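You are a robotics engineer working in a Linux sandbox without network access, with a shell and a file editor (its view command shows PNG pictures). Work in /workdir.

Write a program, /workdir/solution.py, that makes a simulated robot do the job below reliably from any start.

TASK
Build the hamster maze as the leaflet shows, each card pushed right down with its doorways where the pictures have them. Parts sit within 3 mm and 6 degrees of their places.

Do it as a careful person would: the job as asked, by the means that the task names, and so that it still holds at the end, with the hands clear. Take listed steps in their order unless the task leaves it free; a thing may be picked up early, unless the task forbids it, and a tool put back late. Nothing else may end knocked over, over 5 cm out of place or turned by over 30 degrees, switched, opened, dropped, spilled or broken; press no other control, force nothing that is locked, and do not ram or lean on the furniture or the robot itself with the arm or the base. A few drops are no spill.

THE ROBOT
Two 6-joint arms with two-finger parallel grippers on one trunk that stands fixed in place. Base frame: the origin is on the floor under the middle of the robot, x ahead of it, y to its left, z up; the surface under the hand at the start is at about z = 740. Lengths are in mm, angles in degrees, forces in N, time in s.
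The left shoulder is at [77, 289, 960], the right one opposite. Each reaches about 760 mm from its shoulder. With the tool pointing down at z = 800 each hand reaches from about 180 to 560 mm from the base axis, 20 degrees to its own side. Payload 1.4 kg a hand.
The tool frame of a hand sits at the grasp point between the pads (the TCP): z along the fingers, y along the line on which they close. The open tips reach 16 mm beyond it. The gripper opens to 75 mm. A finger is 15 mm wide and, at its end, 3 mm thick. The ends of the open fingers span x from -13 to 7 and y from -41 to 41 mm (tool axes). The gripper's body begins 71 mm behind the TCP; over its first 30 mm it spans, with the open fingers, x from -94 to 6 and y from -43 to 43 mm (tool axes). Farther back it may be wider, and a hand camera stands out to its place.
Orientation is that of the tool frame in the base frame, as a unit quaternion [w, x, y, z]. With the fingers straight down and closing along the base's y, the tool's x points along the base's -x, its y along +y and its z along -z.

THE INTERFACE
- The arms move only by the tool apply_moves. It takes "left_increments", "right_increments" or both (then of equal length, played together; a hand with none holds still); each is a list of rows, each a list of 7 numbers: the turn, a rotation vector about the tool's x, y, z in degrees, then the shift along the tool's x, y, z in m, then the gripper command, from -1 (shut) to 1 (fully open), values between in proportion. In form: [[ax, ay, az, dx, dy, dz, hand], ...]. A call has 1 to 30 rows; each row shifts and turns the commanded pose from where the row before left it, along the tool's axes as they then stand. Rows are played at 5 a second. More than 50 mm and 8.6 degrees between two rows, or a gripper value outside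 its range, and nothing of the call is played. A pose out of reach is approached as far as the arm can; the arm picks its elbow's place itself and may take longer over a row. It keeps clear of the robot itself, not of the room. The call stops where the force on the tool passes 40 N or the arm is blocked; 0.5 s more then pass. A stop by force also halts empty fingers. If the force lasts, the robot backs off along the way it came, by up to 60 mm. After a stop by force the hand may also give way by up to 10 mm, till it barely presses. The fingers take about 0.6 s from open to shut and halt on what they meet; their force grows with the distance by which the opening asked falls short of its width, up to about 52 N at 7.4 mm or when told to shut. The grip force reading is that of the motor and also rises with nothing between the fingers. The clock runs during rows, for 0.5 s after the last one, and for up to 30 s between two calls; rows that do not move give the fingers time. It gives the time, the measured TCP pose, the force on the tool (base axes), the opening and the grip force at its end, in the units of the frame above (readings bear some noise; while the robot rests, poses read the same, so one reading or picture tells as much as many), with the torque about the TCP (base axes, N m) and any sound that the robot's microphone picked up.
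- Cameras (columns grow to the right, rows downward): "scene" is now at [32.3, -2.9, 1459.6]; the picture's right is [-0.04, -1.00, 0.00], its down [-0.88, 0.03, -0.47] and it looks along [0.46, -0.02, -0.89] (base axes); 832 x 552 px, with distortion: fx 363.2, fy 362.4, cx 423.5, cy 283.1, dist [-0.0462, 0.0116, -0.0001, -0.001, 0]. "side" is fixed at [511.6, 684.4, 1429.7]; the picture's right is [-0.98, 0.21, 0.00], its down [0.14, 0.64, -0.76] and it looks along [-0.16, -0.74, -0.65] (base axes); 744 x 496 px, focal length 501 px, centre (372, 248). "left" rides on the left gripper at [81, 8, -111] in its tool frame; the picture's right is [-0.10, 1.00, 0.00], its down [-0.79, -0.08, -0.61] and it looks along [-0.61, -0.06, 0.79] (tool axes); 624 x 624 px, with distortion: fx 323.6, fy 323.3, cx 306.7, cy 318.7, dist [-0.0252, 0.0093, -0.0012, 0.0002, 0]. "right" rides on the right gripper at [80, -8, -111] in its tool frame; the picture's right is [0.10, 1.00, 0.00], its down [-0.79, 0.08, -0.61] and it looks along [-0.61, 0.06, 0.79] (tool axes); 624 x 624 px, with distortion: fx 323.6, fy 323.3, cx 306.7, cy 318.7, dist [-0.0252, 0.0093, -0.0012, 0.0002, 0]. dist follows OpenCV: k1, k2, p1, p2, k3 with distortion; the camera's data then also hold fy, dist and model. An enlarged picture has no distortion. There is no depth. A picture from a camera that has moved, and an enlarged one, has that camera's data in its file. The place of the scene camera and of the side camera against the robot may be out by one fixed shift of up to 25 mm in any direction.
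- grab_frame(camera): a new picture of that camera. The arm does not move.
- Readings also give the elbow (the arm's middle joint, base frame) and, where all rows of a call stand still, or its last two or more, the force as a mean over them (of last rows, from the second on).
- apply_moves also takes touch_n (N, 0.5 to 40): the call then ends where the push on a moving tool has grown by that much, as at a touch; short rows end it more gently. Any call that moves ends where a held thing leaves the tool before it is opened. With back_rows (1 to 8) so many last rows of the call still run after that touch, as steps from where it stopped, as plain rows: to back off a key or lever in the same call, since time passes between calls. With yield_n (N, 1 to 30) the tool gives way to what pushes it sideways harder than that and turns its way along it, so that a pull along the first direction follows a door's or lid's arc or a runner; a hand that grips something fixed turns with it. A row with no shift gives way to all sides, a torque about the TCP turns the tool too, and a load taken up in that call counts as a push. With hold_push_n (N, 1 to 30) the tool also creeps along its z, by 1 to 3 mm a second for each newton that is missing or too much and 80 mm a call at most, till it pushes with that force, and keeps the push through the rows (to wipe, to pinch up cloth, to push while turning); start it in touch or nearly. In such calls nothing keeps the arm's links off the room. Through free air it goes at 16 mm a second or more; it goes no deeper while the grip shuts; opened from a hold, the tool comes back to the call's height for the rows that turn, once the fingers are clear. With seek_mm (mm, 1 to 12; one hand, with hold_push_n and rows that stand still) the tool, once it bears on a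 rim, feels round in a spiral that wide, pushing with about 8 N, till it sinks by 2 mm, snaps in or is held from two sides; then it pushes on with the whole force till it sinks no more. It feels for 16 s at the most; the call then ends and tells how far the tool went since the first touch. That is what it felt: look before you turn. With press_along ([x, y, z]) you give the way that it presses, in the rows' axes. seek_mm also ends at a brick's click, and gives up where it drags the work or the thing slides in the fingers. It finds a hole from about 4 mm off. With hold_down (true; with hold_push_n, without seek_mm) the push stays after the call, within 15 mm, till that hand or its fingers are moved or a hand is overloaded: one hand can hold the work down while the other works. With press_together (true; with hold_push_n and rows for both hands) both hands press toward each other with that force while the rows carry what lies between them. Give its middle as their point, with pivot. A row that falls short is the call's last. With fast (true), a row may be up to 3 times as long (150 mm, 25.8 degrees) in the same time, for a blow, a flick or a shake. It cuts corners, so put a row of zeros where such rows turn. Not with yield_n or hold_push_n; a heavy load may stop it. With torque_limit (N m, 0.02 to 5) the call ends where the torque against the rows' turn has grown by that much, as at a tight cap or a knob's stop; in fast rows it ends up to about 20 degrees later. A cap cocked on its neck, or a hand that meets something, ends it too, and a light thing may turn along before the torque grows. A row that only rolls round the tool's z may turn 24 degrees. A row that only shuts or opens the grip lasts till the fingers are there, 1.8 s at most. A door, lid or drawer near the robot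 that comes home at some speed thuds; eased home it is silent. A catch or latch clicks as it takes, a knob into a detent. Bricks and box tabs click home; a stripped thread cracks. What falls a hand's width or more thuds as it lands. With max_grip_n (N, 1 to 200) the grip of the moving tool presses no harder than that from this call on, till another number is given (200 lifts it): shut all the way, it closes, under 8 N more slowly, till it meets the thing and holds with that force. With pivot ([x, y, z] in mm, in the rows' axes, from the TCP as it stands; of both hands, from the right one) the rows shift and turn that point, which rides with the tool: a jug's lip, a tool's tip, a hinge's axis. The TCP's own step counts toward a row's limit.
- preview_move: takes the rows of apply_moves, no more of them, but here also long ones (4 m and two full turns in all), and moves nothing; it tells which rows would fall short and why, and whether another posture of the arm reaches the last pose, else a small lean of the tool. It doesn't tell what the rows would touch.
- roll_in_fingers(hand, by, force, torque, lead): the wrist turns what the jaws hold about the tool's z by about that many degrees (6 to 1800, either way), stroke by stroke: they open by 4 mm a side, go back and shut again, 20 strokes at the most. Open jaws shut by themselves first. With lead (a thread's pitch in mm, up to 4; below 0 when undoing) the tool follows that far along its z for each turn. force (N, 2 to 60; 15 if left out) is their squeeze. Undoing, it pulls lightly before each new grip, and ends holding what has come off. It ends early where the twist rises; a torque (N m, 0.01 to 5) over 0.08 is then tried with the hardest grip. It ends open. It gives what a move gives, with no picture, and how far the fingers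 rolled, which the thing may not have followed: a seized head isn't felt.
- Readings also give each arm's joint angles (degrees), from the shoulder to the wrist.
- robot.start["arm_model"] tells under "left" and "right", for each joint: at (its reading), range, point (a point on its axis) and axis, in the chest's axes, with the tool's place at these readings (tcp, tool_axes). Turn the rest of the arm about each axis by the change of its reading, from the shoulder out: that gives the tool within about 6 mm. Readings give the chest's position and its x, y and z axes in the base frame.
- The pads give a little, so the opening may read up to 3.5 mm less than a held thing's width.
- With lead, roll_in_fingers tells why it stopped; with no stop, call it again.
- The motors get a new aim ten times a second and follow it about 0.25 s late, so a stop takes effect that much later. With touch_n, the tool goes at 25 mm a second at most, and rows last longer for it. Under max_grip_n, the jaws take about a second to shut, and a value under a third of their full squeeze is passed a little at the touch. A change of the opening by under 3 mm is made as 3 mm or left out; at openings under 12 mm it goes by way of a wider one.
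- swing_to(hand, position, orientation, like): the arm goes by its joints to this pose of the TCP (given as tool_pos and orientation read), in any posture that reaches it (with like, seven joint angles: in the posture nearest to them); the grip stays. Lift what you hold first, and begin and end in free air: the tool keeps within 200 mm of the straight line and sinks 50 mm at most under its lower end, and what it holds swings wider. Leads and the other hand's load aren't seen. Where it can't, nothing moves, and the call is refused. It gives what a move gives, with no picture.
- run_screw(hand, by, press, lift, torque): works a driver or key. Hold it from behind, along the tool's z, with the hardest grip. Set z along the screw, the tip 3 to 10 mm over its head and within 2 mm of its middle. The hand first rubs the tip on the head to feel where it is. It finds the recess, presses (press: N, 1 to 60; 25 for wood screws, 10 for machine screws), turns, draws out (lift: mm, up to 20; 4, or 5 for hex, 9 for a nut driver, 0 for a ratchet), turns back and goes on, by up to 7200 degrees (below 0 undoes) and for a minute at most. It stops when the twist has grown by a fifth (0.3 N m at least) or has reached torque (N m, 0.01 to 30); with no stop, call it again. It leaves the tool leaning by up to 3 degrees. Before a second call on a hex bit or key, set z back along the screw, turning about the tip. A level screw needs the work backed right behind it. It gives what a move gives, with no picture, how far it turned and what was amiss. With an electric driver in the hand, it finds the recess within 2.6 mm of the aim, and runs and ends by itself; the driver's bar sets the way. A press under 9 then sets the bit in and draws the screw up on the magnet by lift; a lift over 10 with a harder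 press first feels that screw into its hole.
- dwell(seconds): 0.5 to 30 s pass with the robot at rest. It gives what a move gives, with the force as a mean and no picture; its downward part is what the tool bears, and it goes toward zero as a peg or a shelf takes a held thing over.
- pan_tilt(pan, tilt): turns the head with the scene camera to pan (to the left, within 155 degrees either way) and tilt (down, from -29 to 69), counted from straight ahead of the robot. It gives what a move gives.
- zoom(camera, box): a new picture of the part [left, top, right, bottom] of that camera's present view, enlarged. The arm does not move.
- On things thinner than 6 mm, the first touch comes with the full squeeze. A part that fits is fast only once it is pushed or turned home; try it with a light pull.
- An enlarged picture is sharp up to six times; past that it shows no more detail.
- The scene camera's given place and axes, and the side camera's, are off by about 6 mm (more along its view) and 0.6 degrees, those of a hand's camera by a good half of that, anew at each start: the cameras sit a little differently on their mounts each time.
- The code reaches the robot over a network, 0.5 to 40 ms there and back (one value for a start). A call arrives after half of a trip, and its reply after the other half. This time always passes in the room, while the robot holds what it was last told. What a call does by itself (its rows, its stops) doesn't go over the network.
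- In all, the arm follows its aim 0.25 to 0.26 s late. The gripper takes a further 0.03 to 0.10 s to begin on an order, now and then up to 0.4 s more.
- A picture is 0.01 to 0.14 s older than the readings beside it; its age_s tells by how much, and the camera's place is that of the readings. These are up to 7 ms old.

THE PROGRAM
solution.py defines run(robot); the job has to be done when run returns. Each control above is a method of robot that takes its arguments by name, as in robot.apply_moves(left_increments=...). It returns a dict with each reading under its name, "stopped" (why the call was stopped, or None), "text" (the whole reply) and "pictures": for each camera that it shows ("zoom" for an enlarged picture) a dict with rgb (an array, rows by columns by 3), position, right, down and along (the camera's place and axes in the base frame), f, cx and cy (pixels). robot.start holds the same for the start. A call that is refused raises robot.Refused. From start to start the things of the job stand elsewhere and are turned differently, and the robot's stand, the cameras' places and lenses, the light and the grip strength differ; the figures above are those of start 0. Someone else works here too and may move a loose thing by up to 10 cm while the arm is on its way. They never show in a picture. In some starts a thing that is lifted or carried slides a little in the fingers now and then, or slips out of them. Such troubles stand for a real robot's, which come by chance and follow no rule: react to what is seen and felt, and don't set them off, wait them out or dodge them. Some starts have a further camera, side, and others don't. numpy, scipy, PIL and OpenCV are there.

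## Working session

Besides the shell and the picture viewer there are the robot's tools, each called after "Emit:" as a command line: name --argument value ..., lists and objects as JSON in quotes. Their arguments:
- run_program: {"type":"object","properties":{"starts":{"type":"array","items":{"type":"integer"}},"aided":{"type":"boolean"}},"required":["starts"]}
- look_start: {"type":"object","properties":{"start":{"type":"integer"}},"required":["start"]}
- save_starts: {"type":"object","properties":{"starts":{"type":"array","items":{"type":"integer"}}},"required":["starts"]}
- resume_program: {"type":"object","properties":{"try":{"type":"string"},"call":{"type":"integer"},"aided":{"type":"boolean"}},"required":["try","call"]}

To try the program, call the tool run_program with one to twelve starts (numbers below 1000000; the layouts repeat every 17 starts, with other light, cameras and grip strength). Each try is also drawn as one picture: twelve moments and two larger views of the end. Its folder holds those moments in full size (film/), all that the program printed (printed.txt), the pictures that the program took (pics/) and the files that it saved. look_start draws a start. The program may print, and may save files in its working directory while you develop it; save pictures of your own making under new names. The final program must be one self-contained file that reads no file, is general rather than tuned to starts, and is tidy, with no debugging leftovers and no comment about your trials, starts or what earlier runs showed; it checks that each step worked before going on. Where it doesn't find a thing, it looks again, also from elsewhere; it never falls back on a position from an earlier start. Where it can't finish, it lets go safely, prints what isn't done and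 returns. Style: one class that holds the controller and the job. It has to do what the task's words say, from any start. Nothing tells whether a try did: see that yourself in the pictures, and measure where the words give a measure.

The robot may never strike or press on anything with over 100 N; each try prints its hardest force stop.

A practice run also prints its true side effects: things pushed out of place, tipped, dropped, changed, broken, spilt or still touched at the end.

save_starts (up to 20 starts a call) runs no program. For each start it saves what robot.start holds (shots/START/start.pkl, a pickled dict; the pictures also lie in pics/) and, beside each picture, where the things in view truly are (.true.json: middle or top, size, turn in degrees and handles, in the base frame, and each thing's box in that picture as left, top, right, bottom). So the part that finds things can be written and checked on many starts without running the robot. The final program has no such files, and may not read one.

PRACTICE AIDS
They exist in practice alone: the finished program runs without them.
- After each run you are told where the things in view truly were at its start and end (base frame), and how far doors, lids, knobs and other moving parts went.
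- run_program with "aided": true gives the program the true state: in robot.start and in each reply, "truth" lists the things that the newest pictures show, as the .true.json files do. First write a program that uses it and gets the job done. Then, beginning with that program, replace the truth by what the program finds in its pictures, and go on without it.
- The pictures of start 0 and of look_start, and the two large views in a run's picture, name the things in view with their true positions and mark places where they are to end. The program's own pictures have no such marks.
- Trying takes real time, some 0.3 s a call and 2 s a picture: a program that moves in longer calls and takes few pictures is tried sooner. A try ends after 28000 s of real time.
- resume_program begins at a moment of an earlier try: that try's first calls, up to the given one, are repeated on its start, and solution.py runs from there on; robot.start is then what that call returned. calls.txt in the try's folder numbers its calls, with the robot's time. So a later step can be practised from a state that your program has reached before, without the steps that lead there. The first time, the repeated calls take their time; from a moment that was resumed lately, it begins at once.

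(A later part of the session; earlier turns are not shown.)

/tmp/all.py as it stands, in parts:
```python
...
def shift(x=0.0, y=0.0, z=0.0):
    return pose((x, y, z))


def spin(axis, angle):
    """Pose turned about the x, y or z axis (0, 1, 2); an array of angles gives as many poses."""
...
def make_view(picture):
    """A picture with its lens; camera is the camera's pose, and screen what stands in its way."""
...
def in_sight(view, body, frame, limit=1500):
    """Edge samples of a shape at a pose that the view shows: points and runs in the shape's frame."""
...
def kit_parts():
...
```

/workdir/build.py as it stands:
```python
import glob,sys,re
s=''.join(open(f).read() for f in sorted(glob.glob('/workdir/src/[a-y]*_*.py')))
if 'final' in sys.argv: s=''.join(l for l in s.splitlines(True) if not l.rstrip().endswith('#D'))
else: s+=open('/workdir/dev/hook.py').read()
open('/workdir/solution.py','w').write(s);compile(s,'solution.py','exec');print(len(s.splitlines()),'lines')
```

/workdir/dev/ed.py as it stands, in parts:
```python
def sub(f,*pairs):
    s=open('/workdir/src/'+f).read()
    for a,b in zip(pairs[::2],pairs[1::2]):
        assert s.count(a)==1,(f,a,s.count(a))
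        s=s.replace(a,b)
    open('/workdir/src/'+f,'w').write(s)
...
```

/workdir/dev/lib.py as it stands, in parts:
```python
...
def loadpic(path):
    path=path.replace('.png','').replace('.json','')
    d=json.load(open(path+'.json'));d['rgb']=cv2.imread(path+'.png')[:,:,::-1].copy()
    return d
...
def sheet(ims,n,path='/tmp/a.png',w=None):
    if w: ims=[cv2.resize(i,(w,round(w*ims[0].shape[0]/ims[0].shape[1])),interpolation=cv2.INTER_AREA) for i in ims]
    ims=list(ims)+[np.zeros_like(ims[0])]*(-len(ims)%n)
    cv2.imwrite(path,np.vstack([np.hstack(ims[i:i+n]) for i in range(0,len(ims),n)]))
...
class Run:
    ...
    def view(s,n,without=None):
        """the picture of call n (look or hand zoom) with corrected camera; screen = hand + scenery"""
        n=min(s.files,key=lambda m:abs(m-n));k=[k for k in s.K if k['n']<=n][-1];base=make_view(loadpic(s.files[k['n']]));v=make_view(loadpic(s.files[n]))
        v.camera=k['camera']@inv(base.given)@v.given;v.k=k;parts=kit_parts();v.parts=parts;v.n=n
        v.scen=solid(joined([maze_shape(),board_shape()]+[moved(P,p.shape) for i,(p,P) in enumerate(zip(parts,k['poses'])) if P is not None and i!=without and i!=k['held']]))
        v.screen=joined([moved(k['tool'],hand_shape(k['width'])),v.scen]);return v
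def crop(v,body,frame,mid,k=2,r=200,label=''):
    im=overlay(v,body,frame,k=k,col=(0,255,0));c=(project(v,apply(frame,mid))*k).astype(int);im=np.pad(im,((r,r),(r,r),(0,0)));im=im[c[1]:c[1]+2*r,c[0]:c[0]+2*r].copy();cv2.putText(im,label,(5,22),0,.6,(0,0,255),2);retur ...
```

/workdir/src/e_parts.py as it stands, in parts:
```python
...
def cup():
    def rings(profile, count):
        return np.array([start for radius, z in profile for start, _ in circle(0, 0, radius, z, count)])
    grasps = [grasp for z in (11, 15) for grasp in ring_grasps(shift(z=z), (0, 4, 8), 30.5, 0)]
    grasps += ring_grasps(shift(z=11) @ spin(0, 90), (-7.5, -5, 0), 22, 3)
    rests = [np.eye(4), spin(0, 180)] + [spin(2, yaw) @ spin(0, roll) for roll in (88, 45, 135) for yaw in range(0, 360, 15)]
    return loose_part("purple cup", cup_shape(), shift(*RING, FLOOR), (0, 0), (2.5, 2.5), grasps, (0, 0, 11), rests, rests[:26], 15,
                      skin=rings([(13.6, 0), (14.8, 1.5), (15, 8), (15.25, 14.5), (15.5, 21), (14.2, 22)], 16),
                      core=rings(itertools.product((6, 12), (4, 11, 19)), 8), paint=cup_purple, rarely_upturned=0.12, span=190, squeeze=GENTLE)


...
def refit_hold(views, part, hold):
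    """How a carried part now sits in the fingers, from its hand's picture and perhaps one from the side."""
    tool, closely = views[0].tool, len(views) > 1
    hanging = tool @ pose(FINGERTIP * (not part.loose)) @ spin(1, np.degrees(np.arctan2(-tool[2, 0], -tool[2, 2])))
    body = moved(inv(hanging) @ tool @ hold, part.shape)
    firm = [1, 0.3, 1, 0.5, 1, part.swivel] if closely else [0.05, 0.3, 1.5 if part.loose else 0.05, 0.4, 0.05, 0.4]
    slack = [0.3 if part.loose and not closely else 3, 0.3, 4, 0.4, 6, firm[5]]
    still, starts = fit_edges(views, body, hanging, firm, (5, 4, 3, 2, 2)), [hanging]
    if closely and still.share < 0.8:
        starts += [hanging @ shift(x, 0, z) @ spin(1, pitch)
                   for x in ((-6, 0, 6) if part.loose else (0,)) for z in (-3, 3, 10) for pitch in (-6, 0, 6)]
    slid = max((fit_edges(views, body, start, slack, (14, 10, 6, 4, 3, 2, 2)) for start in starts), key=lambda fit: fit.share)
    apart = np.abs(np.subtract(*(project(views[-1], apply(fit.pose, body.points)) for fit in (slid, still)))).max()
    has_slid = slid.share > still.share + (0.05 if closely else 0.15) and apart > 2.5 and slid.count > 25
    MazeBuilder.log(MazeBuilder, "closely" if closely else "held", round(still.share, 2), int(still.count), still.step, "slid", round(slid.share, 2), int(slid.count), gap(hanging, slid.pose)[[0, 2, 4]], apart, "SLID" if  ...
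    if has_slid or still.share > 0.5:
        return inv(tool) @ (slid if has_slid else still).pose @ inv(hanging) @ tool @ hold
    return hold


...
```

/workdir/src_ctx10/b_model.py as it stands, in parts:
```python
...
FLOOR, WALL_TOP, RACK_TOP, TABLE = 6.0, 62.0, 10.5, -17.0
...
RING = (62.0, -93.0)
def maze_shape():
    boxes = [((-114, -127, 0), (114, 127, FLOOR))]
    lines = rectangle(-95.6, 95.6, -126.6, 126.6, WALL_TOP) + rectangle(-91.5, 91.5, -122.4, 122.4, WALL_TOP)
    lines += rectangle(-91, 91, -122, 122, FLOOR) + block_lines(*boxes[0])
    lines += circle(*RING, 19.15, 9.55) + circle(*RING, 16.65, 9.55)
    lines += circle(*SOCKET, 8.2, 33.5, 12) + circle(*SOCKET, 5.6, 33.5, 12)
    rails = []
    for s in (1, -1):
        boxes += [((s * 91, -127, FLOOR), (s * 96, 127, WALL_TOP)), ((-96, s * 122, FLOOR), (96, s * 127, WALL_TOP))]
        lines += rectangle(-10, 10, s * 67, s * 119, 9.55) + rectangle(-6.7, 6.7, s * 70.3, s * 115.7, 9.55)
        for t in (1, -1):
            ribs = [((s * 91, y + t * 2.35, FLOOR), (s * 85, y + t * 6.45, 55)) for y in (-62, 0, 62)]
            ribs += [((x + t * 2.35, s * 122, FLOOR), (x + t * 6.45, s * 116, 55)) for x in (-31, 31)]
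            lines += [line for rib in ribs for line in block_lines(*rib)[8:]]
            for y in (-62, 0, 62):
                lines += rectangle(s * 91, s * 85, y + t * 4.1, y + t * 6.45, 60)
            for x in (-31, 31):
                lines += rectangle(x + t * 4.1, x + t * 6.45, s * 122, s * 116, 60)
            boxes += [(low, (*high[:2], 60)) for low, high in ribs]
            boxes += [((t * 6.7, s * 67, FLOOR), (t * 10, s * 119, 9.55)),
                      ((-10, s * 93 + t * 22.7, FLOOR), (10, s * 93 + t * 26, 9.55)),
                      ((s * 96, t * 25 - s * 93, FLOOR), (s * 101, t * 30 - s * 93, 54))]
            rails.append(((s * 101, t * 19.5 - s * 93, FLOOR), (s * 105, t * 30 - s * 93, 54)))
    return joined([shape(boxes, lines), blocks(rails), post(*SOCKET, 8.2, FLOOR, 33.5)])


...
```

```bash
cd /workdir && ./L 64 | awk '{n=$1+0} n>=270 && n<=404' | cut -c1-170 | grep -v route
```

```text
 272 overview 0.84 [2.38 3.19 1.75 0.26 -0.14 0.05]
 280 look right 0.85 930 [0.17 0.28 -0.09 -0.12 -0.1 -0.01] [0.1 0.05 0.08 0.02]
 281 examine purple cup [78.46 -95.88 21.14] 0.36 32 0.81 [61.19 -89.81 17.] [0. 0. 1.] [(0.5, 0), (0.48, 88), (0.47, 88), (0.46, 43)]
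 282 examine purple cup [74. -84. 9.] 0.51 32 0.79 [58.47 -91.31 21.14] [0.91 0.42 0.03] [(0.61, 88), (0.53, 0), (0.52, 88), (0.5, 88)]
 282 study [0.61 0.53 0.52 0.5]
 286 look right 0.84 1237 [0.47 -0.05 -0.21 0.12 0.14 0.09] [0.07 0.06 0.06 0.02]
 287 examine purple cup [58.47 -91.31 21.14] 0.55 59 0.57 [60.61 -91.46 17.] [0. 0. 1.] [(0.63, 0), (0.51, 88), (0.37, 143), (0.36, 180)]
 287 study [1.16 0.87 0.65 0.8]
 287 PICK purple cup right 3.4 width 30.5 span 30.5 gape 16 [0.35 -0.35 -0.87] [57.17 -88.02 27.43]
 291 look right 0.86 1243 [0.48 -0.39 -0.01 0.06 -0.07 0.11] [0.07 0.06 0.06 0.01]
 292 follow 0.61 66 0.81 [-0.06 -0.16 -0.01]
 295 look right 0.85 1020 [0.2 0.88 0.14 -0.09 0.08 -0.04] [0.04 0.05 0.06 0.02]
 296 follow 0.5 54 0.81 [0.08 0.1 -0.01]
 303 look right 0.81 765 [-0.28 -0.12 -0.5 0.11 -0.08 0.07] [0.03 0.03 0.06 0.02]
 304 follow 0.51 55 0.83 [0.09 0.12 -0.01]
 308 at grasp [-0.04 0.11 -0.12 0.41 1.83 -0.01]
 309 width 29.6
 310 look right 0.84 876 [-0.31 -0.07 0.23 0.03 -0.05 -0.09] [0.03 0.03 0.06 0.02]
 311 gripped 0.53 54 [-0.26 -0.19 0.24 -0.21 0.8 -0.] [0.29 0.25 0.32 1.5 1.72 4.] [-0.16 -0.2 0.23 0.61 0.42 0.37]
 311 gripped 0.55 56 [-0.27 -0.18 0.24 -0.07 0.76 -0.] [0.29 0.25 0.32 1.54 1.72 4.] [-0.17 -0.18 0.24 0.72 0.49 0.25]
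 311 gripped 0.55 56 [-0.27 -0.2 0.24 -0.09 0.66 -0.] [0.29 0.26 0.32 1.57 1.76 4.] [-0.17 -0.15 0.23 0.89 0.41 0.16]
 314 look right 0.84 1117 [-1.25 -0.31 1.09 -0.04 -0.03 -0.06] [0.04 0.04 0.06 0.01]
 314 held 0.64 64 [-0. -0.06 -0.55 -0.02 -0. -0.01] slid 0.73 75 [-0.05 -1.17 6.52] 5.44 
 314 TRUE held minus est [-1.16 0.79 1.38] tilt 10 est 1.71
 314 PLACE 2.0 [62. -93. 6.] [0. 0. 1.] True
 317 look right 0.86 1287 [-0.26 -0.17 0.34 -0. -0.06 0.03] [0.06 0.06 0.07 0.01]
 320 overview 0.8 [0.42 0.37 -0.93 0.04 -0.11 0.]
 321 side view scene 1.0 9 [0.28 -0.17 0.17 -0. -0. 0.] [0.75 0.4 1.31]
 321 closely 0.64 66 [-0.05 -0.03 -0.41 0.01 0.02 -0.01] slid 0.84 87 [-0.02 -1.83 -8.03] 6.23 SLID
 321 held 0.83 86 [-0. -0. 0. -0.01 -0. -0.] slid 0.85 88 [0. 0.01 -0.2] 0.16 
 321 TRUE held minus est [0.4 0.47 1.51] tilt 10 est 8.24
 328 look right 0.86 886 [0.49 0.2 -0.48 0.07 0.02 0.09] [0.03 0.03 0.06 0.02]
 328 held 0.84 87 [-0. 0.01 0.08 -0.09 -0. 0.] slid 0.85 88 [-0.07 -0.23 -1.62] 1.38 
 328 TRUE held minus est [-0.58 0.7 0.56] tilt 2 est 0.43
 328 hover [-0.77 4. 2.55 -0.77 4. 2.55] 6.82
 335 look right 0.86 871 [0.45 -0.4 -0.17 0.08 0.02 0.13] [0.03 0.03 0.06 0.02]
 335 held 0.81 83 [0.01 0.02 0.04 -0.06 -0. 0.] slid 0.85 88 [-0.03 -0.18 -1.75] 1.46 
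 335 TRUE held minus est [0.18 0.47 0.39] tilt 2 est 1.06
 335 hover [0.08 -0.28 2.55 0.08 -0.28 2.55] 5.98
 337 down [-0.06 -0.01 1.72 -0.07 -0.02 0.25]
 339 down [0.05 -1.14 1.55 -0.15 -0.02 0.05]
 341 down [0.48 -1.02 1.09 -0.09 -0.01 0.1]
 342 look right 0.87 823 [0.74 -0.19 -0.58 0.07 0.05 0.01] [0.03 0.03 0.06 0.02]
 345 overview 0.81 [0.36 0.39 -0.51 -0.03 -0.13 -0.02]
 346 side view scene 0.0 0 [0. 0. 0. 0. 0. 0.] [1.5 1.5 1.5]
 346 closely 0.88 91 [-0.01 -0.01 0. -0.13 -0.5 -0.] slid 0.87 90 [-0.06 -0.33 -1.81] 0.96 
 346 held 0.88 91 [0. -0. -0.01 -0.07 -0. -0.] slid 0.88 90 [-0.05 -0.29 -1.33] 1.1 
 346 TRUE held minus est [-0.53 -0.08 1.09] tilt 2 est 0.46
 346 CAUGHT [0.53 -1.08 1.71 0.53 -1.08 1.71]
 353 look right 0.85 814 [-1.22 0.58 1.31 -0.1 -0.04 0.01] [0.03 0.03 0.06 0.02]
 353 held 0.9 93 [-0. -0.01 0. -0.06 -0. -0.] slid 0.86 89 [-0.07 -0.34 -1.25] 1.05 
 353 TRUE held minus est [-0.52 0.61 0.38] tilt 1 est 0.22
 353 hover [-0.14 2.3 2.55 -0.14 2.3 2.55] -0.55
 364 look right 0.85 883 [-0.04 0.18 0.4 -0.09 -0.09 0.02] [0.03 0.03 0.06 0.02]
 364 held 0.9 94 [0. 0.03 0.09 -0.04 -0. 0.01] slid 0.87 90 [-0.02 -0.07 -1.21] 0.99 
 364 TRUE held minus est [0.09 0.58 0.2] tilt 2 est 0.98
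 364 hover [-0.14 0.17 2.55 -0.14 0.17 2.55] 7.34
 366 down [0.03 -1.14 5.64 -0.33 -0.15 0.31]
 368 down [-0.28 0.37 1.74 0.11 -0.11 0.29]
 370 down [0.13 0.68 1.44 0.51 -0.05 0.19]
 372 down [0.17 0.42 2.08 0.5 0.36 0.31]
 373 look right 0.87 848 [0.69 -0.28 -0.72 0.06 -0.02 -0.05] [0.03 0.03 0.06 0.02]
 376 overview 0.81 [0.35 0.39 -0.49 -0.02 -0.13 -0.02]
 377 side view scene 0.0 0 [0. 0. 0. 0. 0. 0.] [1.5 1.5 1.5]
 377 closely 0.86 89 [-0.07 -0.03 -0.2 -0.02 -0.61 -0.01] slid 0.85 88 [-0.1 -0.48 -1.23] 0.58 
 377 held 0.87 90 [-0. -0.01 -0.04 -0.02 -0. 0.] slid 0.84 86 [-0.03 -0.24 -0.63] 0.5 
 377 TRUE held minus est [0.28 0.7 0.64] tilt 1 est 0.59
 377 CAUGHT [0.46 0.15 3.13 0.46 0.15 3.13]
 384 look right 0.86 908 [0.12 -0.22 -0.03 0.07 0.03 0.17] [0.03 0.04 0.07 0.02]
 384 held 0.88 91 [0. 0.04 0.14 -0.01 -0. 0.01] slid 0.86 89 [0.02 0.07 -0.58] 0.43 
 384 TRUE held minus est [0.19 0.25 0.35] tilt 2 est 1.64
 384 hover [-0.08 -1.75 2.55 -0.08 -1.75 2.55] 10.08
 391 look right 0.86 869 [-0.22 0.23 0.76 -0.03 -0.02 -0.02] [0.03 0.03 0.06 0.02]
 391 held 0.88 91 [0. -0.03 -0.02 -0. -0. -0.] slid 0.86 89 [0. -0.13 -0.6] 0.45 
 391 TRUE held minus est [-0.21 0.1 0.51] tilt 1 est 0.51
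 391 hover [0.3 -0.61 2.55 0.3 -0.61 2.55] 3.11
 393 down [0.34 -0.25 4.35 -0.11 -0.05 -0.24]
 395 down [0.18 0.18 3.21 -0.01 -0.04 -0.25]
 397 down [0.15 0.19 3.22 0. -0.04 -0.25]
 398 look right 0.86 827 [0.5 -0.11 -0.68 -0.01 0.04 -0.03] [0.03 0.03 0.06 0.02]
 401 overview 0.82 [0.29 0.31 -0.43 -0.03 -0.13 -0.02]
 402 side view scene 0.0 0 [0. 0. 0. 0. 0. 0.] [1.5 1.5 1.5]
 402 closely 0.85 88 [-0.03 -0.02 -0.16 0.02 -0.36 -0.] slid 0.85 88 [-0.06 -0.32 -0.6] 0.29 
 402 held 0.85 88 [-0. -0. -0.02 0.01 -0. 0.] slid 0.85 88 [-0.02 -0.15 -0.24] 0.2 
 402 TRUE held minus est [0.31 -0.19 0.78] tilt 1 est 0.36
 402 CAUGHT [0.39 0.09 4. 0.39 0.09 4.]
```

```bash
cd /workdir && cat > dev/t80.py <<'E'
exec(open('/workdir/dev/lib.py').read())
ims=[]
for a in sys.argv[1:]:
    s,n=a.split(':');n=int(n);R=Run(s)
    k=[k for k in R.K if k['n']==n and k.get('side')][0];h=[q for q in R.K if q['n']<n and q['hand']==k['hand'] and not q.get('side')][-1]
    part=kit_parts()[h['held']];v=R.view(h['n']);v.tool=h['tool']
    side=make_view(loadpic(R.files[n]));side.camera=k['camera'];side.screen=Bag(**k['screen'])
    P=h['tool']@h['hold']
    ims+=[crop(v,part.shape,P,part.middle,3,200,a),crop(side,part.shape,P,part.middle,1.5,200,a)]
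sheet(ims,4)
E
python3 dev/t80.py 64:63 63:105 63:125 64:346
```

```text
(no output)
```

View /tmp/a.png

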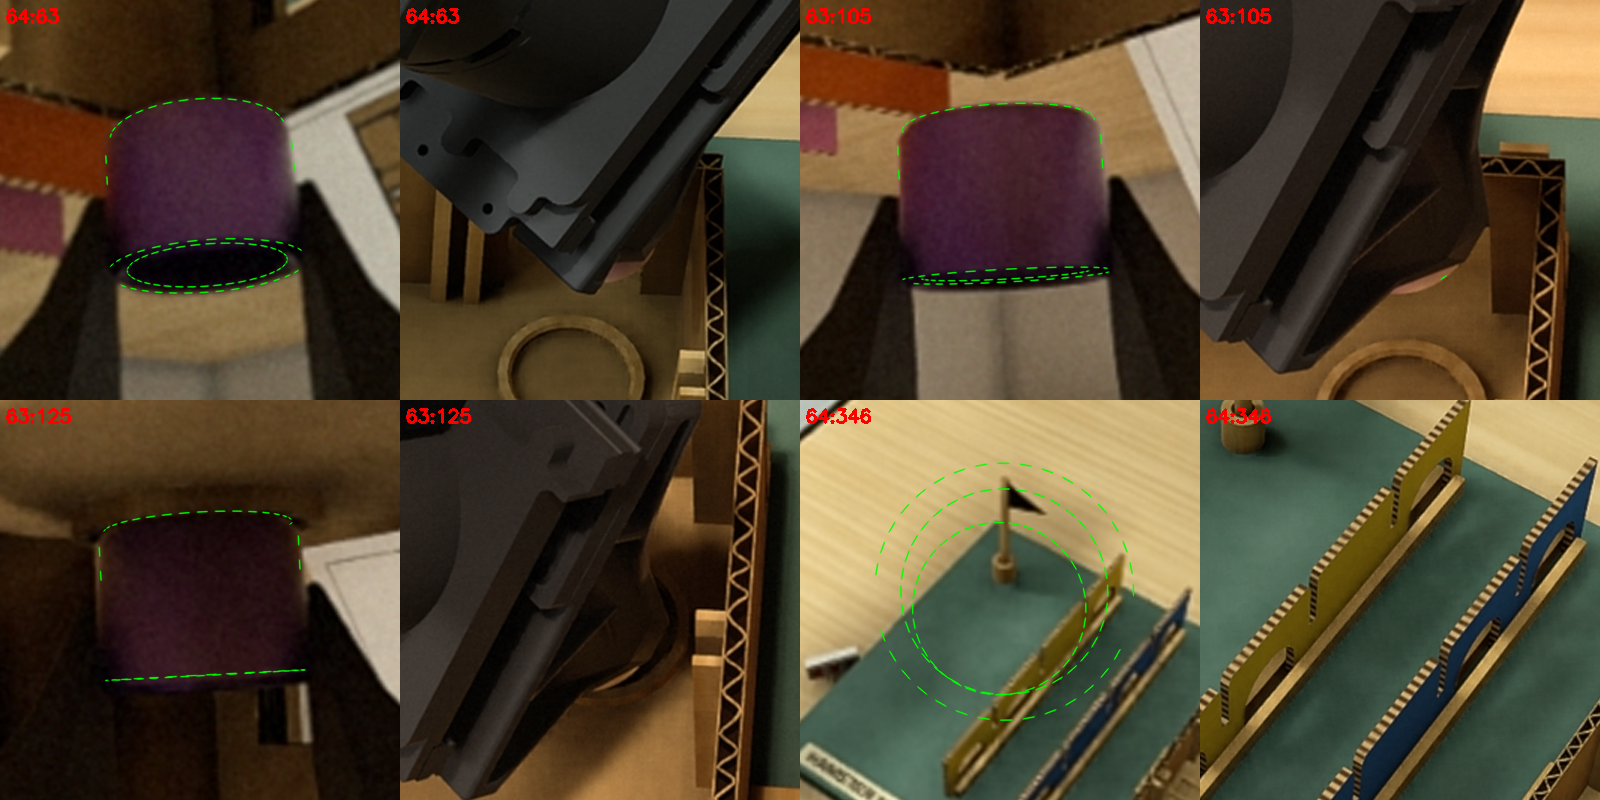

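```bash
cd /workdir && for d in runs/03[0-9]_start*; do [ -f $d/log.txt ] && awk -v d=$(basename $d) '/PICK/{p=$3" "$4} /TRUE held/{if(w){print "        after", $0; w=0}; last=$0} /SLID/{print d,p,$0; w=1}' $d/log.txt | sed 's/  */ /g; s/\[ /[/g; s/TRUE held minus est//' | cut -c1-190; done
```

```text
031_start34 right hurdle 165 held 0.61 63 [-0. -0.06 -0. 0.01 -0. -0.03] slid 0.81 110 [0.15 -0.78 1.3 ] 3.65 SLID
 after 165  [0.44 -0.11 -0.92] tilt 4 est 1.59
031_start34 left hurdle 307 closely 0.61 104 [-1.12 0.05 0.26 0.05 -0.49 0.06] slid 0.71 146 [-0.62 6.38 -2.92] 13.65 SLID
 after 307  [-1.06 -0.59 3.26] tilt 6 est 2.49
031_start44 orange card 461 closely 0.8 131 [-0.01 -0.08 -0.35 -0.13 0.03 0.09] slid 0.88 147 [-0.11 1.25 0.23] 4.5 SLID
 after 461  [0.15 0.83 0.54] tilt 0 est 0.24
031_start54 green gate 524 closely 0.66 84 [-0.34 0.04 0.78 0.08 -0.13 -0.05] slid 0.92 116 [-1.75 -1.76 -0.14] 7.27 SLID
 after 524  [0.5 0.26 -1.46] tilt 0 est 0.27
032_start26 green gate 44 closely 0.58 65 [0.41 0.4 0.19 -0.35 0.62 0. ] slid 0.7 80 [1.05 1.92 -0.94] 6.81 SLID
 after 44  [-0.09 0.85 -0.59] tilt 2 est 2.1
032_start26 flag left 134 closely 0.69 81 [-1.65 -0.18 0.03 0.01 -0.48 1.11] slid 0.93 106 [-2.32 -1.69 0.42] 8.97 SLID
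 after 134  [-0.44 0.14 0.59] tilt 1 est 0.2
033_start38 right hurdle 95 closely 0.65 90 [-0.2 0.12 0.83 0.04 0.46 -0.01] slid 0.76 119 [-0.54 2.66 2.26] 6.4 SLID
 after 95  [0.75 -0.18 -0.16] tilt 3 est 2.46
033_start38 right hurdle 100 held 0.68 61 [-0. 0.08 -0. -0.05 -0. 0.02] slid 0.9 78 [-0.01 -1.26 0.44] 2.62 SLID
 after 100  [-0.11 0.9 0.12] tilt 1 est 1.4
033_start38 pink card 288 closely 0.76 129 [0.14 0.05 -0.34 0.01 -0.13 -0.06] slid 0.89 150 [-0.07 1.48 0.23] 5.57 SLID
 after 288  [0.25 0.65 -0.11] tilt 1 est 0.26
033_start38 flag left 514 closely 0.68 75 [-0.6 -0.12 0.67 -0.06 -1.18 1.34] slid 0.84 91 [-2.07 0.3 0.34] 11.21 SLID
 after 514  [0.39 0.94 1.03] tilt 1 est 0.65
033_start51 purple cup 51 closely 0.78 79 [0.68 -0.01 -0.92 0.2 -0.59 0. ] slid 0.84 86 [0.88 -2.58 -1.29] 3.98 SLID
 after 51  [0.78 0.85 1.08] tilt 2 est 2.07
033_start51 flag left 588 closely 0.75 86 [0.56 -0.08 -0.16 0.02 0.44 1.57] slid 0.81 93 [0.13 -0.3 1. ] 3.55 SLID
 after 588  [0.16 0.31 0.72] tilt 1 est 1.42
033_start76 purple cup 76 held 0.54 36 [-0.01 -0.05 0. 0.01 0. -0.01] slid 0.75 35 [0.22 0.13 4.11] 3.65 SLID
 after 76  [-0.8 0.59 -0.87] tilt 88 est 93.97
035_start127 right hurdle 262 closely 0.42 54 [0.85 -0.08 0.33 -0.02 0.24 -0.24] slid 0.57 72 [-0.03 -2.11 3.84] 6.72 SLID
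 after 262  [-0.86 7.24 -0.94] tilt 5 est 4.02
035_start127 left hurdle 458 closely 0.61 86 [-0.04 0.03 0.02 -0.02 0.25 0.03] slid 0.69 90 [0.05 -3.11 2.16] 7.64 SLID
 after 458  [1.17 -0.67 -2.67] tilt 2 est 2.55
035_start127 white card 650 closely 0.72 126 [0.46 0.05 -0.1 -0.01 0.46 0.14] slid 0.78 141 [0.02 0.66 1.8 ] 6.6 SLID
 after 650  [-1.18 1.97 1.72] tilt 0 est 1.66
035_start127 red gate 787 closely 0.5 73 [0.31 0.02 0.83 0.35 -0.31 0.48] slid 0.84 124 [3.62 1.19 -0.48] 11.82 SLID
 after 787  [-1.13 0.69 2.35] tilt 0 est 0.26
035_start45 purple cup 87 closely 0.64 43 [0.1 0.02 -0.42 -0.02 -1.54 -0.01] slid 0.79 54 [-0.27 -0.29 -3. ] 2.57 SLID
 after 87  [0.32 1.46 -0.64] tilt 2 est 3.11
035_start45 left hurdle 190 closely 0.67 128 [0.17 0.06 -0.86 -0.03 -0.07 -0.11] slid 0.85 168 [-0.21 2.67 0.91] 9.32 SLID
 after 190  [-1.7 -0.07 2.85] tilt 1 est 0.29
035_start45 orange card 395 closely 0.69 125 [0.21 -0.12 1.5 -0.08 0.39 0.27] slid 0.93 178 [0.81 3.62 2.63] 13.22 SLID
 after 395  [0.17 0.08 0.76] tilt 3 est 3.23
035_start45 flag left 530 closely 0.78 93 [-2.03 -0.09 0.91 -0.15 1.68 -0.83] slid 0.9 108 [-2.82 1.07 0.85] 5.36 SLID
 after 530  [-0.15 1.15 0.67] tilt 0 est 0.65
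035_start46 purple cup 74 held 0.49 33 [-0.01 -0.03 0. 0. 0. 0.01] slid 0.68 45 [0.21 0.82 2.97] 2.58 SLID
 after 74  [-0.71 -0.01 0.43] tilt 88 est 91.96
035_start46 purple cup 114 held 0.37 24 [0. -0.15 -0. 0.05 -0. 0.03] slid 0.69 48 [-0.01 1.14 0.98] 3.1 SLID
 after 114  [-0.32 0.52 0.01] tilt 2 est 0.4
035_start47 flag left 525 closely 0.8 103 [-1.35 -0.12 1.07 -0.08 0.12 0.04] slid 0.85 112 [-1.58 1.23 0.41] 2.55 SLID
 after 525  [-0.48 0.58 1.52] tilt 1 est 0.62
035_start48 white card 334 closely 0.53 27 [0.45 -0.01 -0.22 -0.02 0.07 0.05] slid 0.89 51 [0.44 1.12 1.53] 10.84 SLID
 after 334  [-0.13 0.84 0.47] tilt 1 est 0.93
035_start48 green gate 398 closely 0.6 71 [-0.58 0. 0.19 -0.15 -0.36 -0.14] slid 0.82 93 [-0.87 -2.68 -0.45] 7.27 SLID
 after 398  [0.5 0.59 -1.49] tilt 0 est 0.04
035_start48 flag left 499 closely 0.74 87 [-0.76 -0.06 1.29 -0.2 1.11 -1.17] slid 0.88 106 [-2.66 1.84 0.93] 6.82 SLID
 after 499  [-0.17 0.54 0.79] tilt 1 est 1.95
035_start49 right hurdle 84 held 0.58 52 [0. 0.02 0. -0.01 0. 0.08] slid 0.75 68 [0.02 0.8 2.88] 5.1 SLID
 after 84  [0.56 -1.5 -1.02] tilt 2 est 2.91
035_start50 purple cup 51 held 0.43 38 [-0. -0.07 -0. 0. 0. 0.02] slid 0.65 52 [-0.01 -1.66 4.97] 4.96 SLID
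 after 51  [-0.45 -0.49 -0.47] tilt 0 est 4.17
035_start50 purple cup 58 closely 0.35 30 [0.09 -0.05 0.07 0.01 -0.06 0.03] slid 0.6 58 [0.16 1.19 -5.21] 6.74 SLID
 after 58  [0.86 -0.59 -0.6 ] tilt 5 est 5.34
035_start50 yellow card 238 closely 0.56 188 [-0.48 -0.03 0.43 0.06 -0.34 0.21] slid 0.9 319 [-0.62 5.91 -0.18] 5.74 SLID
 after 238  [1.1 -0.32 -0.51] tilt 0 est 0.33
035_start50 orange card 360 closely 0.63 150 [-0.45 0.15 1.12 -0.04 -0. -0.22] slid 0.82 198 [-1.19 3.76 1.76] 12.37 SLID
 after 360  [0.46 -0.7 0.29] tilt 2 est 1.92
035_start50 green gate 407 closely 0.74 76 [0.23 0.03 0.37 -0.15 -0.3 0.1 ] slid 0.88 84 [0.34 -2.38 -0.52] 5.23 SLID
 after 407  [1.7 1.58 -2.48] tilt 0 est 0.47
035_start50 red gate 468 held 0.67 40 [-0. -0.04 -0. 0.17 -0. -0.08] slid 0.84 48 [-0.32 -1.67 -0.64] 4.4 SLID
 after 468  [-0.44 0.72 -2.17] tilt 0 est 0.29
035_start77 purple cup 49 held 0.51 35 [0. -0.03 -0. 0.02 -0. 0.01] slid 0.78 53 [-0. 0.38 3.36] 3.58 SLID
 after 49  [-0.2 1.02 0.03] tilt 1 est 2.46
035_start77 purple cup 54 held 0.1 6 [0. -0.01 0. 0.01 -0. 0. ] slid 0.77 47 [0.04 -1.39 -0.47] 3.26 SLID
 after 54  [-0.47 0.76 -0.08] tilt 2 est 0.67
035_start77 blue card 315 closely 0.57 202 [0.15 -0.11 -0.52 0.2 -0.1 0.11] slid 0.93 332 [-0.02 2.84 0.16] 6.12 SLID
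 after 315  [-1.6 0.63 2.26] tilt 1 est 0.14
035_start77 red gate 553 held 0.48 32 [-0. 0.24 -0. -0.3 0. -0. ] slid 0.77 55 [-1.19 -0.69 -0.12] 3.18 SLID
 after 553  [-0.54 -0.21 0.18] tilt 1 est 1.21
035_start77 red gate 560 closely 0.42 43 [-0.43 -0.13 -0.13 0.4 -0.38 0.07] slid 0.67 75 [-0.15 7.49 -2.91] 17.46 SLID
 after 560  [-0.03 0.37 1.02] tilt 2 est 3.94
037_start46 left hurdle 303 closely 0.77 102 [0.63 -0.02 1.04 -0.09 -0.06 0.04] slid 0.85 104 [0.22 -1.04 1.75] 5.14 SLID
 after 303  [0.19 -0.09 -2.26] tilt 1 est 1.78
038_start52 red gate 690 closely 0.64 89 [0.71 -0.14 -1.1 -0.12 0.18 0.08] slid 0.93 131 [-2.54 -1.56 0.26] 10.82 SLID
 after 690  [1.11 -0.45 -0.7 ] tilt 0 est 0.41
038_start57 yellow card 183 closely 0.59 206 [-0.38 0.06 -0.59 0.33 -0.42 0.12] slid 0.95 340 [-0.5 3.83 -0.33] 5.36 SLID
 after 183  [0.73 0.05 -0.08] tilt 1 est 0.94
038_start57 white card 529 closely 0.6 54 [0.13 -0.1 0.26 -0.07 0.24 0.13] slid 0.9 81 [2.16 -1.06 4.35] 20.93 SLID
 after 529  [0.88 -0.17 -1.13] tilt 4 est 4.33
038_start57 red gate 846 held 0.79 34 [0. 0.04 -0. 0.07 0. -0.02] slid 0.97 43 [1. -0.81 0.48] 3.28 SLID
 after 846  [0.05 -1.27 -0.52] tilt 1 est 0.88
038_start57 flag left 1062 closely 0.51 68 [0.7 -0.03 0.09 0.04 0.27 0.68] slid 0.88 106 [0.35 15.48 0.9 ] 30.45 SLID
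 after 1062  [-1.4 -1.16 1.31] tilt 1 est 0.54
038_start57 flag left 1111 closely 0.8 97 [-1.87 -0.12 0.44 -0.3 2.39 -1.65] slid 0.93 112 [-2.92 0.73 1.3 ] 6.04 SLID
 after 1111  [-0.81 -0.67 0.75] tilt 1 est 1.71
039_start61 purple cup 53 held 0.49 41 [0. -0.11 0.62 0.08 0. -0.01] slid 0.68 57 [-0.13 -1.18 4.69] 3.29 SLID
 after 53  [1.14 0.05 -1.39] tilt 4 est 4.15
039_start61 purple cup 57 held 0.31 27 [0. 0.01 0.14 -0.01 0. 0. ] slid 0.68 59 [-0.11 -4.66 -0.48] 6.41 SLID
 after 57  [0.85 0.84 -2.11] tilt 1 est 1.0
039_start61 white card 592 closely 0.53 75 [-0.5 -0.35 -0.05 0.03 -1.37 -0.04] slid 0.83 119 [-0.9 1.81 -2.89] 10.41 SLID
 after 592  [-0.65 1.18 0.45] tilt 3 est 3.2
039_start63 purple cup 105 closely 0.69 48 [0.29 0.01 -0.32 0.08 -1.72 0.01] slid 0.79 34 [-4.14 0.84 3.69] 11.98 SLID
 after 105  [-3.64 3.14 0.88] tilt 1 est 3.43
039_start63 purple cup 125 closely 0.6 30 [0.2 0.1 -0.79 0.1 -0.22 -0.05] slid 0.85 28 [2.6 -0.56 3.66] 9.83 SLID
 after 125  [-1.48 1.5 1.33] tilt 2 est 3.69
039_start64 purple cup 63 closely 0.6 50 [0.1 -0.01 0.19 0.04 -0.04 0. ] slid 0.69 48 [-9.33 3.94 13.61] 18.24 SLID
 after 63  [-5.47 4.65 4.37] tilt 1 est 13.14
039_start64 purple cup 321 closely 0.64 66 [-0.05 -0.03 -0.41 0.01 0.02 -0.01] slid 0.84 87 [-0.02 -1.83 -8.03] 6.23 SLID
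 after 321  [0.4 0.47 1.51] tilt 10 est 8.24
```

```bash
cd /workdir && cp -r src src_ctx11 && cat dev/t75.py && python3 - <<'E'
exec(open('dev/ed.py').read())
sub('e_parts.py',
"""    firm = [1, 0.3, 1, 0.5, 1, part.swivel] if closely else [0.05, 0.3, 1.5 if part.loose else 0.05, 0.4, 0.05, 0.4]
    slack = [0.3 if part.loose and not closely else 3, 0.3, 4, 0.4, 6, firm[5]]
""",
"""    sideways = closely and len(in_sight(views[1], body, hanging)[0]) > 15
    firm = [1, 0.3, 1, 0.5, 1, part.swivel] if sideways else [0.05, 0.3, 1.5 if part.loose else 0.05, 0.4, 0.05, 0.4]
    slack = [0.3 if part.loose and not sideways else 3, 0.3, 4, 0.4, 6, firm[5]]
""",
"if part.loose else (0,)) for z","if part.loose and sideways else (0,)) for z",
"and apart > 2.5 and slid.count > 25","and apart > 2.5 and slid.count > max(25, still.count + 5)",
"for roll in (88, 45, 135) for","for roll in (88, 12, 45, 135) for")
sub('b_model.py',
"""    boxes = [((-114, -127, 0), (114, 127, FLOOR))]
""",
"""    boxes = [((-114, -127, 0), (114, 127, FLOOR))]
    boxes += [((16.7, -4.8, FLOOR), (18.5, 4.8, 9.55), shift(*RING) @ spin(2, angle)) for angle in range(0, 360, 30)]
""")
E
nproc
```

```text
exec(open('/workdir/dev/lib.py').read())
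def draw(rng,p,relief):
    cup='cup' in p.name
    while True:
        table=rng.random()<(0.6 if cup else 0.25)
        if table:
            roll=rng.choice([0,88]) if cup else rng.choice([0,90,180]);side=rng.choice(3,p=[.5,.35,.15]);d=rng.uniform(6,30)
            spot=[(rng.uniform(-160,130),390+d),(-150-d,rng.uniform(20,400)),(150+d,rng.uniform(100,400))][side];z=TABLE
        else:
            roll=0;spot=(rng.uniform(-150,145),rng.uniform(300,390) if rng.random()<.7 else rng.uniform(140,300));z=0
        P=standing(p,spin(2,rng.uniform(0,360))@spin(0,roll),np.array([*spot,z]))
        if headroom(relief,apply(P,p.skin),0).min()>-0.3 and headroom(relief,apply(P,p.middle[None])*[1,1,0]+[0,0,z],0)[0]<0.5: return P
for seed in range(int(sys.argv[1]),int(sys.argv[2])):
    rng=np.random.default_rng(seed);lay=(rng.choice([373,423,473,523],p=[.35,.35,.24,.06]),rng.choice([-40,10,60,110,160]))
    if lay[0]>450 and lay[1]>120 or lay[0]>500 and lay[1]>20: lay=(lay[0]-100,lay[1])
    arms=[new_arm(h) for h in SIDES];parts=kit_parts()
    for a in arms: a.base=inv(shift(*lay,757));a.errors=a.errors+np.r_[ERROR_DOUBT[:12]*rng.normal(size=12)*.7,np.zeros(18)]
    fixed=[maze_shape(),board_shape(),moved(shift(205,40,TABLE),leaflet_shape())]
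    for p in parts[:3]: p.pose=draw(rng,p,relief_of(joined(fixed+[moved(q.pose,q.shape) for q in parts if q.pose is not None])))
    for p in parts[:3]:
        t0=time.time();m=best_pick(arms,p,relief_of(MazeBuilder.giving_way(Bag(maze=fixed[0],board=fixed[1],room=fixed[2],parts=parts),p)))
        c=apply(p.pose,p.middle);print(seed,*lay,p.name[:5],*np.round(c).astype(int),'yaw %d tilt %d cost %.1f %ds'%(heading(p.pose),np.degrees(np.arccos(p.pose[2,2].clip(-1,1))),m.cost,time.time()-t0),flush=True)
        if m.cost<BARRED: p.pose=p.goal
2
```

```bash
cd /workdir && ls -t /tmp/*.txt | head; (OMP_NUM_THREADS=1 timeout 560 python3 dev/t75.py 0 25 > /tmp/mc_a.txt & OMP_NUM_THREADS=1 timeout 560 python3 dev/t75.py 25 50 > /tmp/mc_b.txt; wait); cat /tmp/mc_a.txt /tmp/mc_b.txt | grep purpl | awk '{printf "%s:%s ",$1,$(NF-1)}'
```

```text
/tmp/mc.txt
/tmp/p_a.txt
/tmp/p_b.txt
/tmp/1.txt
/tmp/0.txt
/tmp/z.txt
/tmp/h.txt
0:15.0 1:12.1 2:9.9 3:10.5 4:17.9 5:27.6 6:11.6 7:40.4 8:18.1 9:153.9 10:12.8 11:22.2 12:12.2 13:10.1 14:28.5 15:10.9 16:9.7 17:12.2 25:10.1 26:10.0 27:13.5 28:17.7 29:10.0 30:15.2 31:10.6 32:9.8 33:13.7 34:17.8 35:10.0 36:11.0 37:15.7 38:10.0 39:10.1 40:10.6 41:19.1 42:9.8 43:12.2 44:9.9 45:10.3 46:12.3 47:19.4 48:10.0 49:9.8 
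```

```bash
cd /workdir && cat /tmp/p_a.txt /tmp/p_b.txt | grep purpl | awk '$1<50{printf "%s:%s ",$1,$(NF-1)}'; echo; grep -h "^9 \|^7 " /tmp/p_a.txt /tmp/mc_a.txt; wc -l /tmp/p_a.txt /tmp/p_b.txt /tmp/mc.txt
```

```text
8:GOAL 8:GOAL 0:GOAL 3:GOAL 10:GOAL 9:GOAL 7:GOAL 7:GOAL 12:GOAL 12:GOAL 16:GOAL 
7 423 110 purpl 171 174 -2 yaw 4 tilt 88 cost 40.4 29s
7 423 110 right -159 405 -8 yaw 96 tilt 180 cost 37.8 21s
7 423 110 left  -55 373 9 yaw 136 tilt 0 cost 1.9 0s
9 373 160 purpl -172 103 -2 yaw 26 tilt 88 cost 153.9 21s
9 373 160 right -169 245 -11 yaw 116 tilt 90 cost 48.0 13s
9 373 160 left  -146 305 9 yaw 45 tilt 0 cost 3.3 0s
   13 /tmp/p_a.txt
   14 /tmp/p_b.txt
  300 /tmp/mc.txt
  327 total
```

```bash
cd /workdir && cat /tmp/mc.txt | grep purpl | awk '$1<50{printf "%s:%s ",$1,$(NF-1)}'; echo
```

```text
0:14.4 1:12.1 2:9.9 3:10.5 4:17.9 5:27.4 6:10.8 7:39.9 8:17.7 9:153.9 10:12.5 11:22.1 12:12.2 13:10.1 14:28.6 15:10.9 16:9.7 17:12.2 18:23.3 19:9.9 20:10.7 21:10.9 22:10.6 23:13.3 24:12.0 25:10.1 26:10.0 27:13.1 28:17.4 29:10.0 30:15.1 31:10.6 32:9.8 33:13.3 34:17.5 35:10.0 36:10.7 37:15.5 38:10.0 39:10.1 40:9.6 41:18.7 42:9.8 43:11.3 44:9.9 45:9.7 46:12.3 47:19.3 48:10.0 49:9.8 
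```

```bash
cd /workdir && python3 build.py final && awk 'length>130{print NR": "length}' solution.py | wc -l && awk 'length>130{print NR": "$0}' solution.py; python3 - <<'E'
import ast,re,collections
s=open('/workdir/solution.py').read();t=ast.parse(s)
names=collections.Counter()
for n in ast.walk(t):
    if isinstance(n,ast.Name) and isinstance(n.ctx,ast.Load): names[n.id]+=1
    if isinstance(n,ast.Attribute) and isinstance(n.ctx,ast.Load): names[n.attr]+=1
for n in ast.walk(t):
    if isinstance(n,ast.FunctionDef):
        if not names[n.name]: print('unused def',n.name)
        loads={m.id for m in ast.walk(n) if isinstance(m,ast.Name) and isinstance(m.ctx,ast.Load)}
        stores={m.id for m in ast.walk(n) if isinstance(m,ast.Name) and isinstance(m.ctx,ast.Store)}|{a.arg for a in n.args.args}|{m.name for m in ast.walk(n) if isinstance(m,ast.ExceptHandler) and m.name}
        u=stores-loads-{'_','self'}
        if u: print('unused local',n.name,u)
    if isinstance(n,ast.keyword) and n.arg and not names[n.arg]: print('kw never read',n.arg)
    if isinstance(n,ast.Attribute) and isinstance(n.ctx,ast.Store) and not names[n.attr]: print('attr never read',n.attr)
for n in t.body:
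    if isinstance(n,ast.Assign):
        for m in ast.walk(n.targets[0]):
            if isinstance(m,ast.Name) and not names[m.id]: print('unused const',m.id)
E
```

```text
1962 lines
17
313:     return shape(stair + [((-10, -212, 0), (2, 212, 8))], chain([(0, -210, 1), (0, 210, 1), (152, 210, 265), (152, -210, 265), (0, -210, 1)]), 8)
701:     plan = cv2.morphologyEx(plan_view(view, paint_map(view, part), level, low, high, cell), cv2.MORPH_OPEN, np.ones((2, 2), np.uint8))
929:     return [grasp_at(shift(x, 0, height - depth) @ spin(2, yaw + flip), lean, 0, width, cost + abs(x) / 30 + (max(depths) - depth) / 6)
966:     return loose_part("purple cup", cup_shape(), shift(*RING, FLOOR), (0, 0), (2.5, 2.5), grasps, (0, 0, 11), rests, rests[:26], 15,
968:                       core=rings(itertools.product((6, 12), (4, 11, 19)), 8), paint=cup_purple, rarely_upturned=0.12, span=190, squeeze=GENTLE)
980:     skin = [(x, s * y, z) for x in np.linspace(-22, 22, 15) for s in (1, -1) for y, z in ((5, 0), (6, 1.5), (6, 8.5), (6, 15.5), (4, 18))]
982:     return loose_part(name, hurdle_shape(), shift(0, y, FLOOR) @ spin(2, 90), (22, 5), (0.8, 1.7), grasps, (0, 0, 9), rests, stands,
983:                       180, skin=np.array(skin), core=np.array(list(core)), paint=hurdle_paint, rarely_upturned=0, span=95, squeeze=20)
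1124:                 best = Bag(cost=costs[order[0]], arm=arm, twin=twin, grasp=grasp, tool=inv(twin) @ chosen[order[0]], span=spans[order[0]])
1137:     moves = [Bag(cost=first[a, twin, g] + onward[a, g], arm=arms[a], twin=part.twins[twin], grasp=grasp, tool=grasp.tool, span=grasp.width)]
1399:                 bodies += [moved(arm_mount(arm, arm.errors), arm_shape(arm.hand, true)), moved(tool_at(arm), hand_shape(arm.width))]
1523:                     cost = 12 * hidden(camera[:3, 3], apply(part.pose, part.core), scenery).mean() + size(camera[:3, 3] - point) / 40
1570:                     trials = [frame @ move @ spin(2, angle) @ spin(0, tilt) for move in moves for angle in turns for tilt in RACK_TILTS]
1571:                     fit = search(self.look_at(arm, part), part.shape, frame, trials, np.array([4, 0.5, 3, 2, 1, 2 * part.swivel]), 4)
1672:         fit = fit_edges([closer], self.landmarks(), np.eye(4), [1.5] * 3 + [0.2] * 3, reaches_at(scale_at(closer, point), 3), point)
1818:         pushes = [push for yaw in (0, 90) for push in top_grasps(part.top + 3, spot + np.linspace(-0.3, 0.3, 7) * half, (0,), yaw, 4, yaw / 10)]
1820:         a, k = least(costs + [push.cost + 4 * size(push.tool[:2, 2]) + abs(apply(push.tool, FINGERTIP)[0] - spot) / 15 for push in pushes])
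unused local weight_torques {'hand'}
unused def __init__
unused local play {'reply'}
unused local do_step {'setback'}
kw never read borderMode
kw never read indexing
kw never read indexing
kw never read divide
kw never read invalid
kw never read initial
kw never read seconds
kw never read max_grip_n
kw never read max_grip_n
kw never read keepdims
kw never read reverse
kw never read like
kw never read orientation
kw never read seconds
kw never read seconds
kw never read initial
kw never read return_index
```

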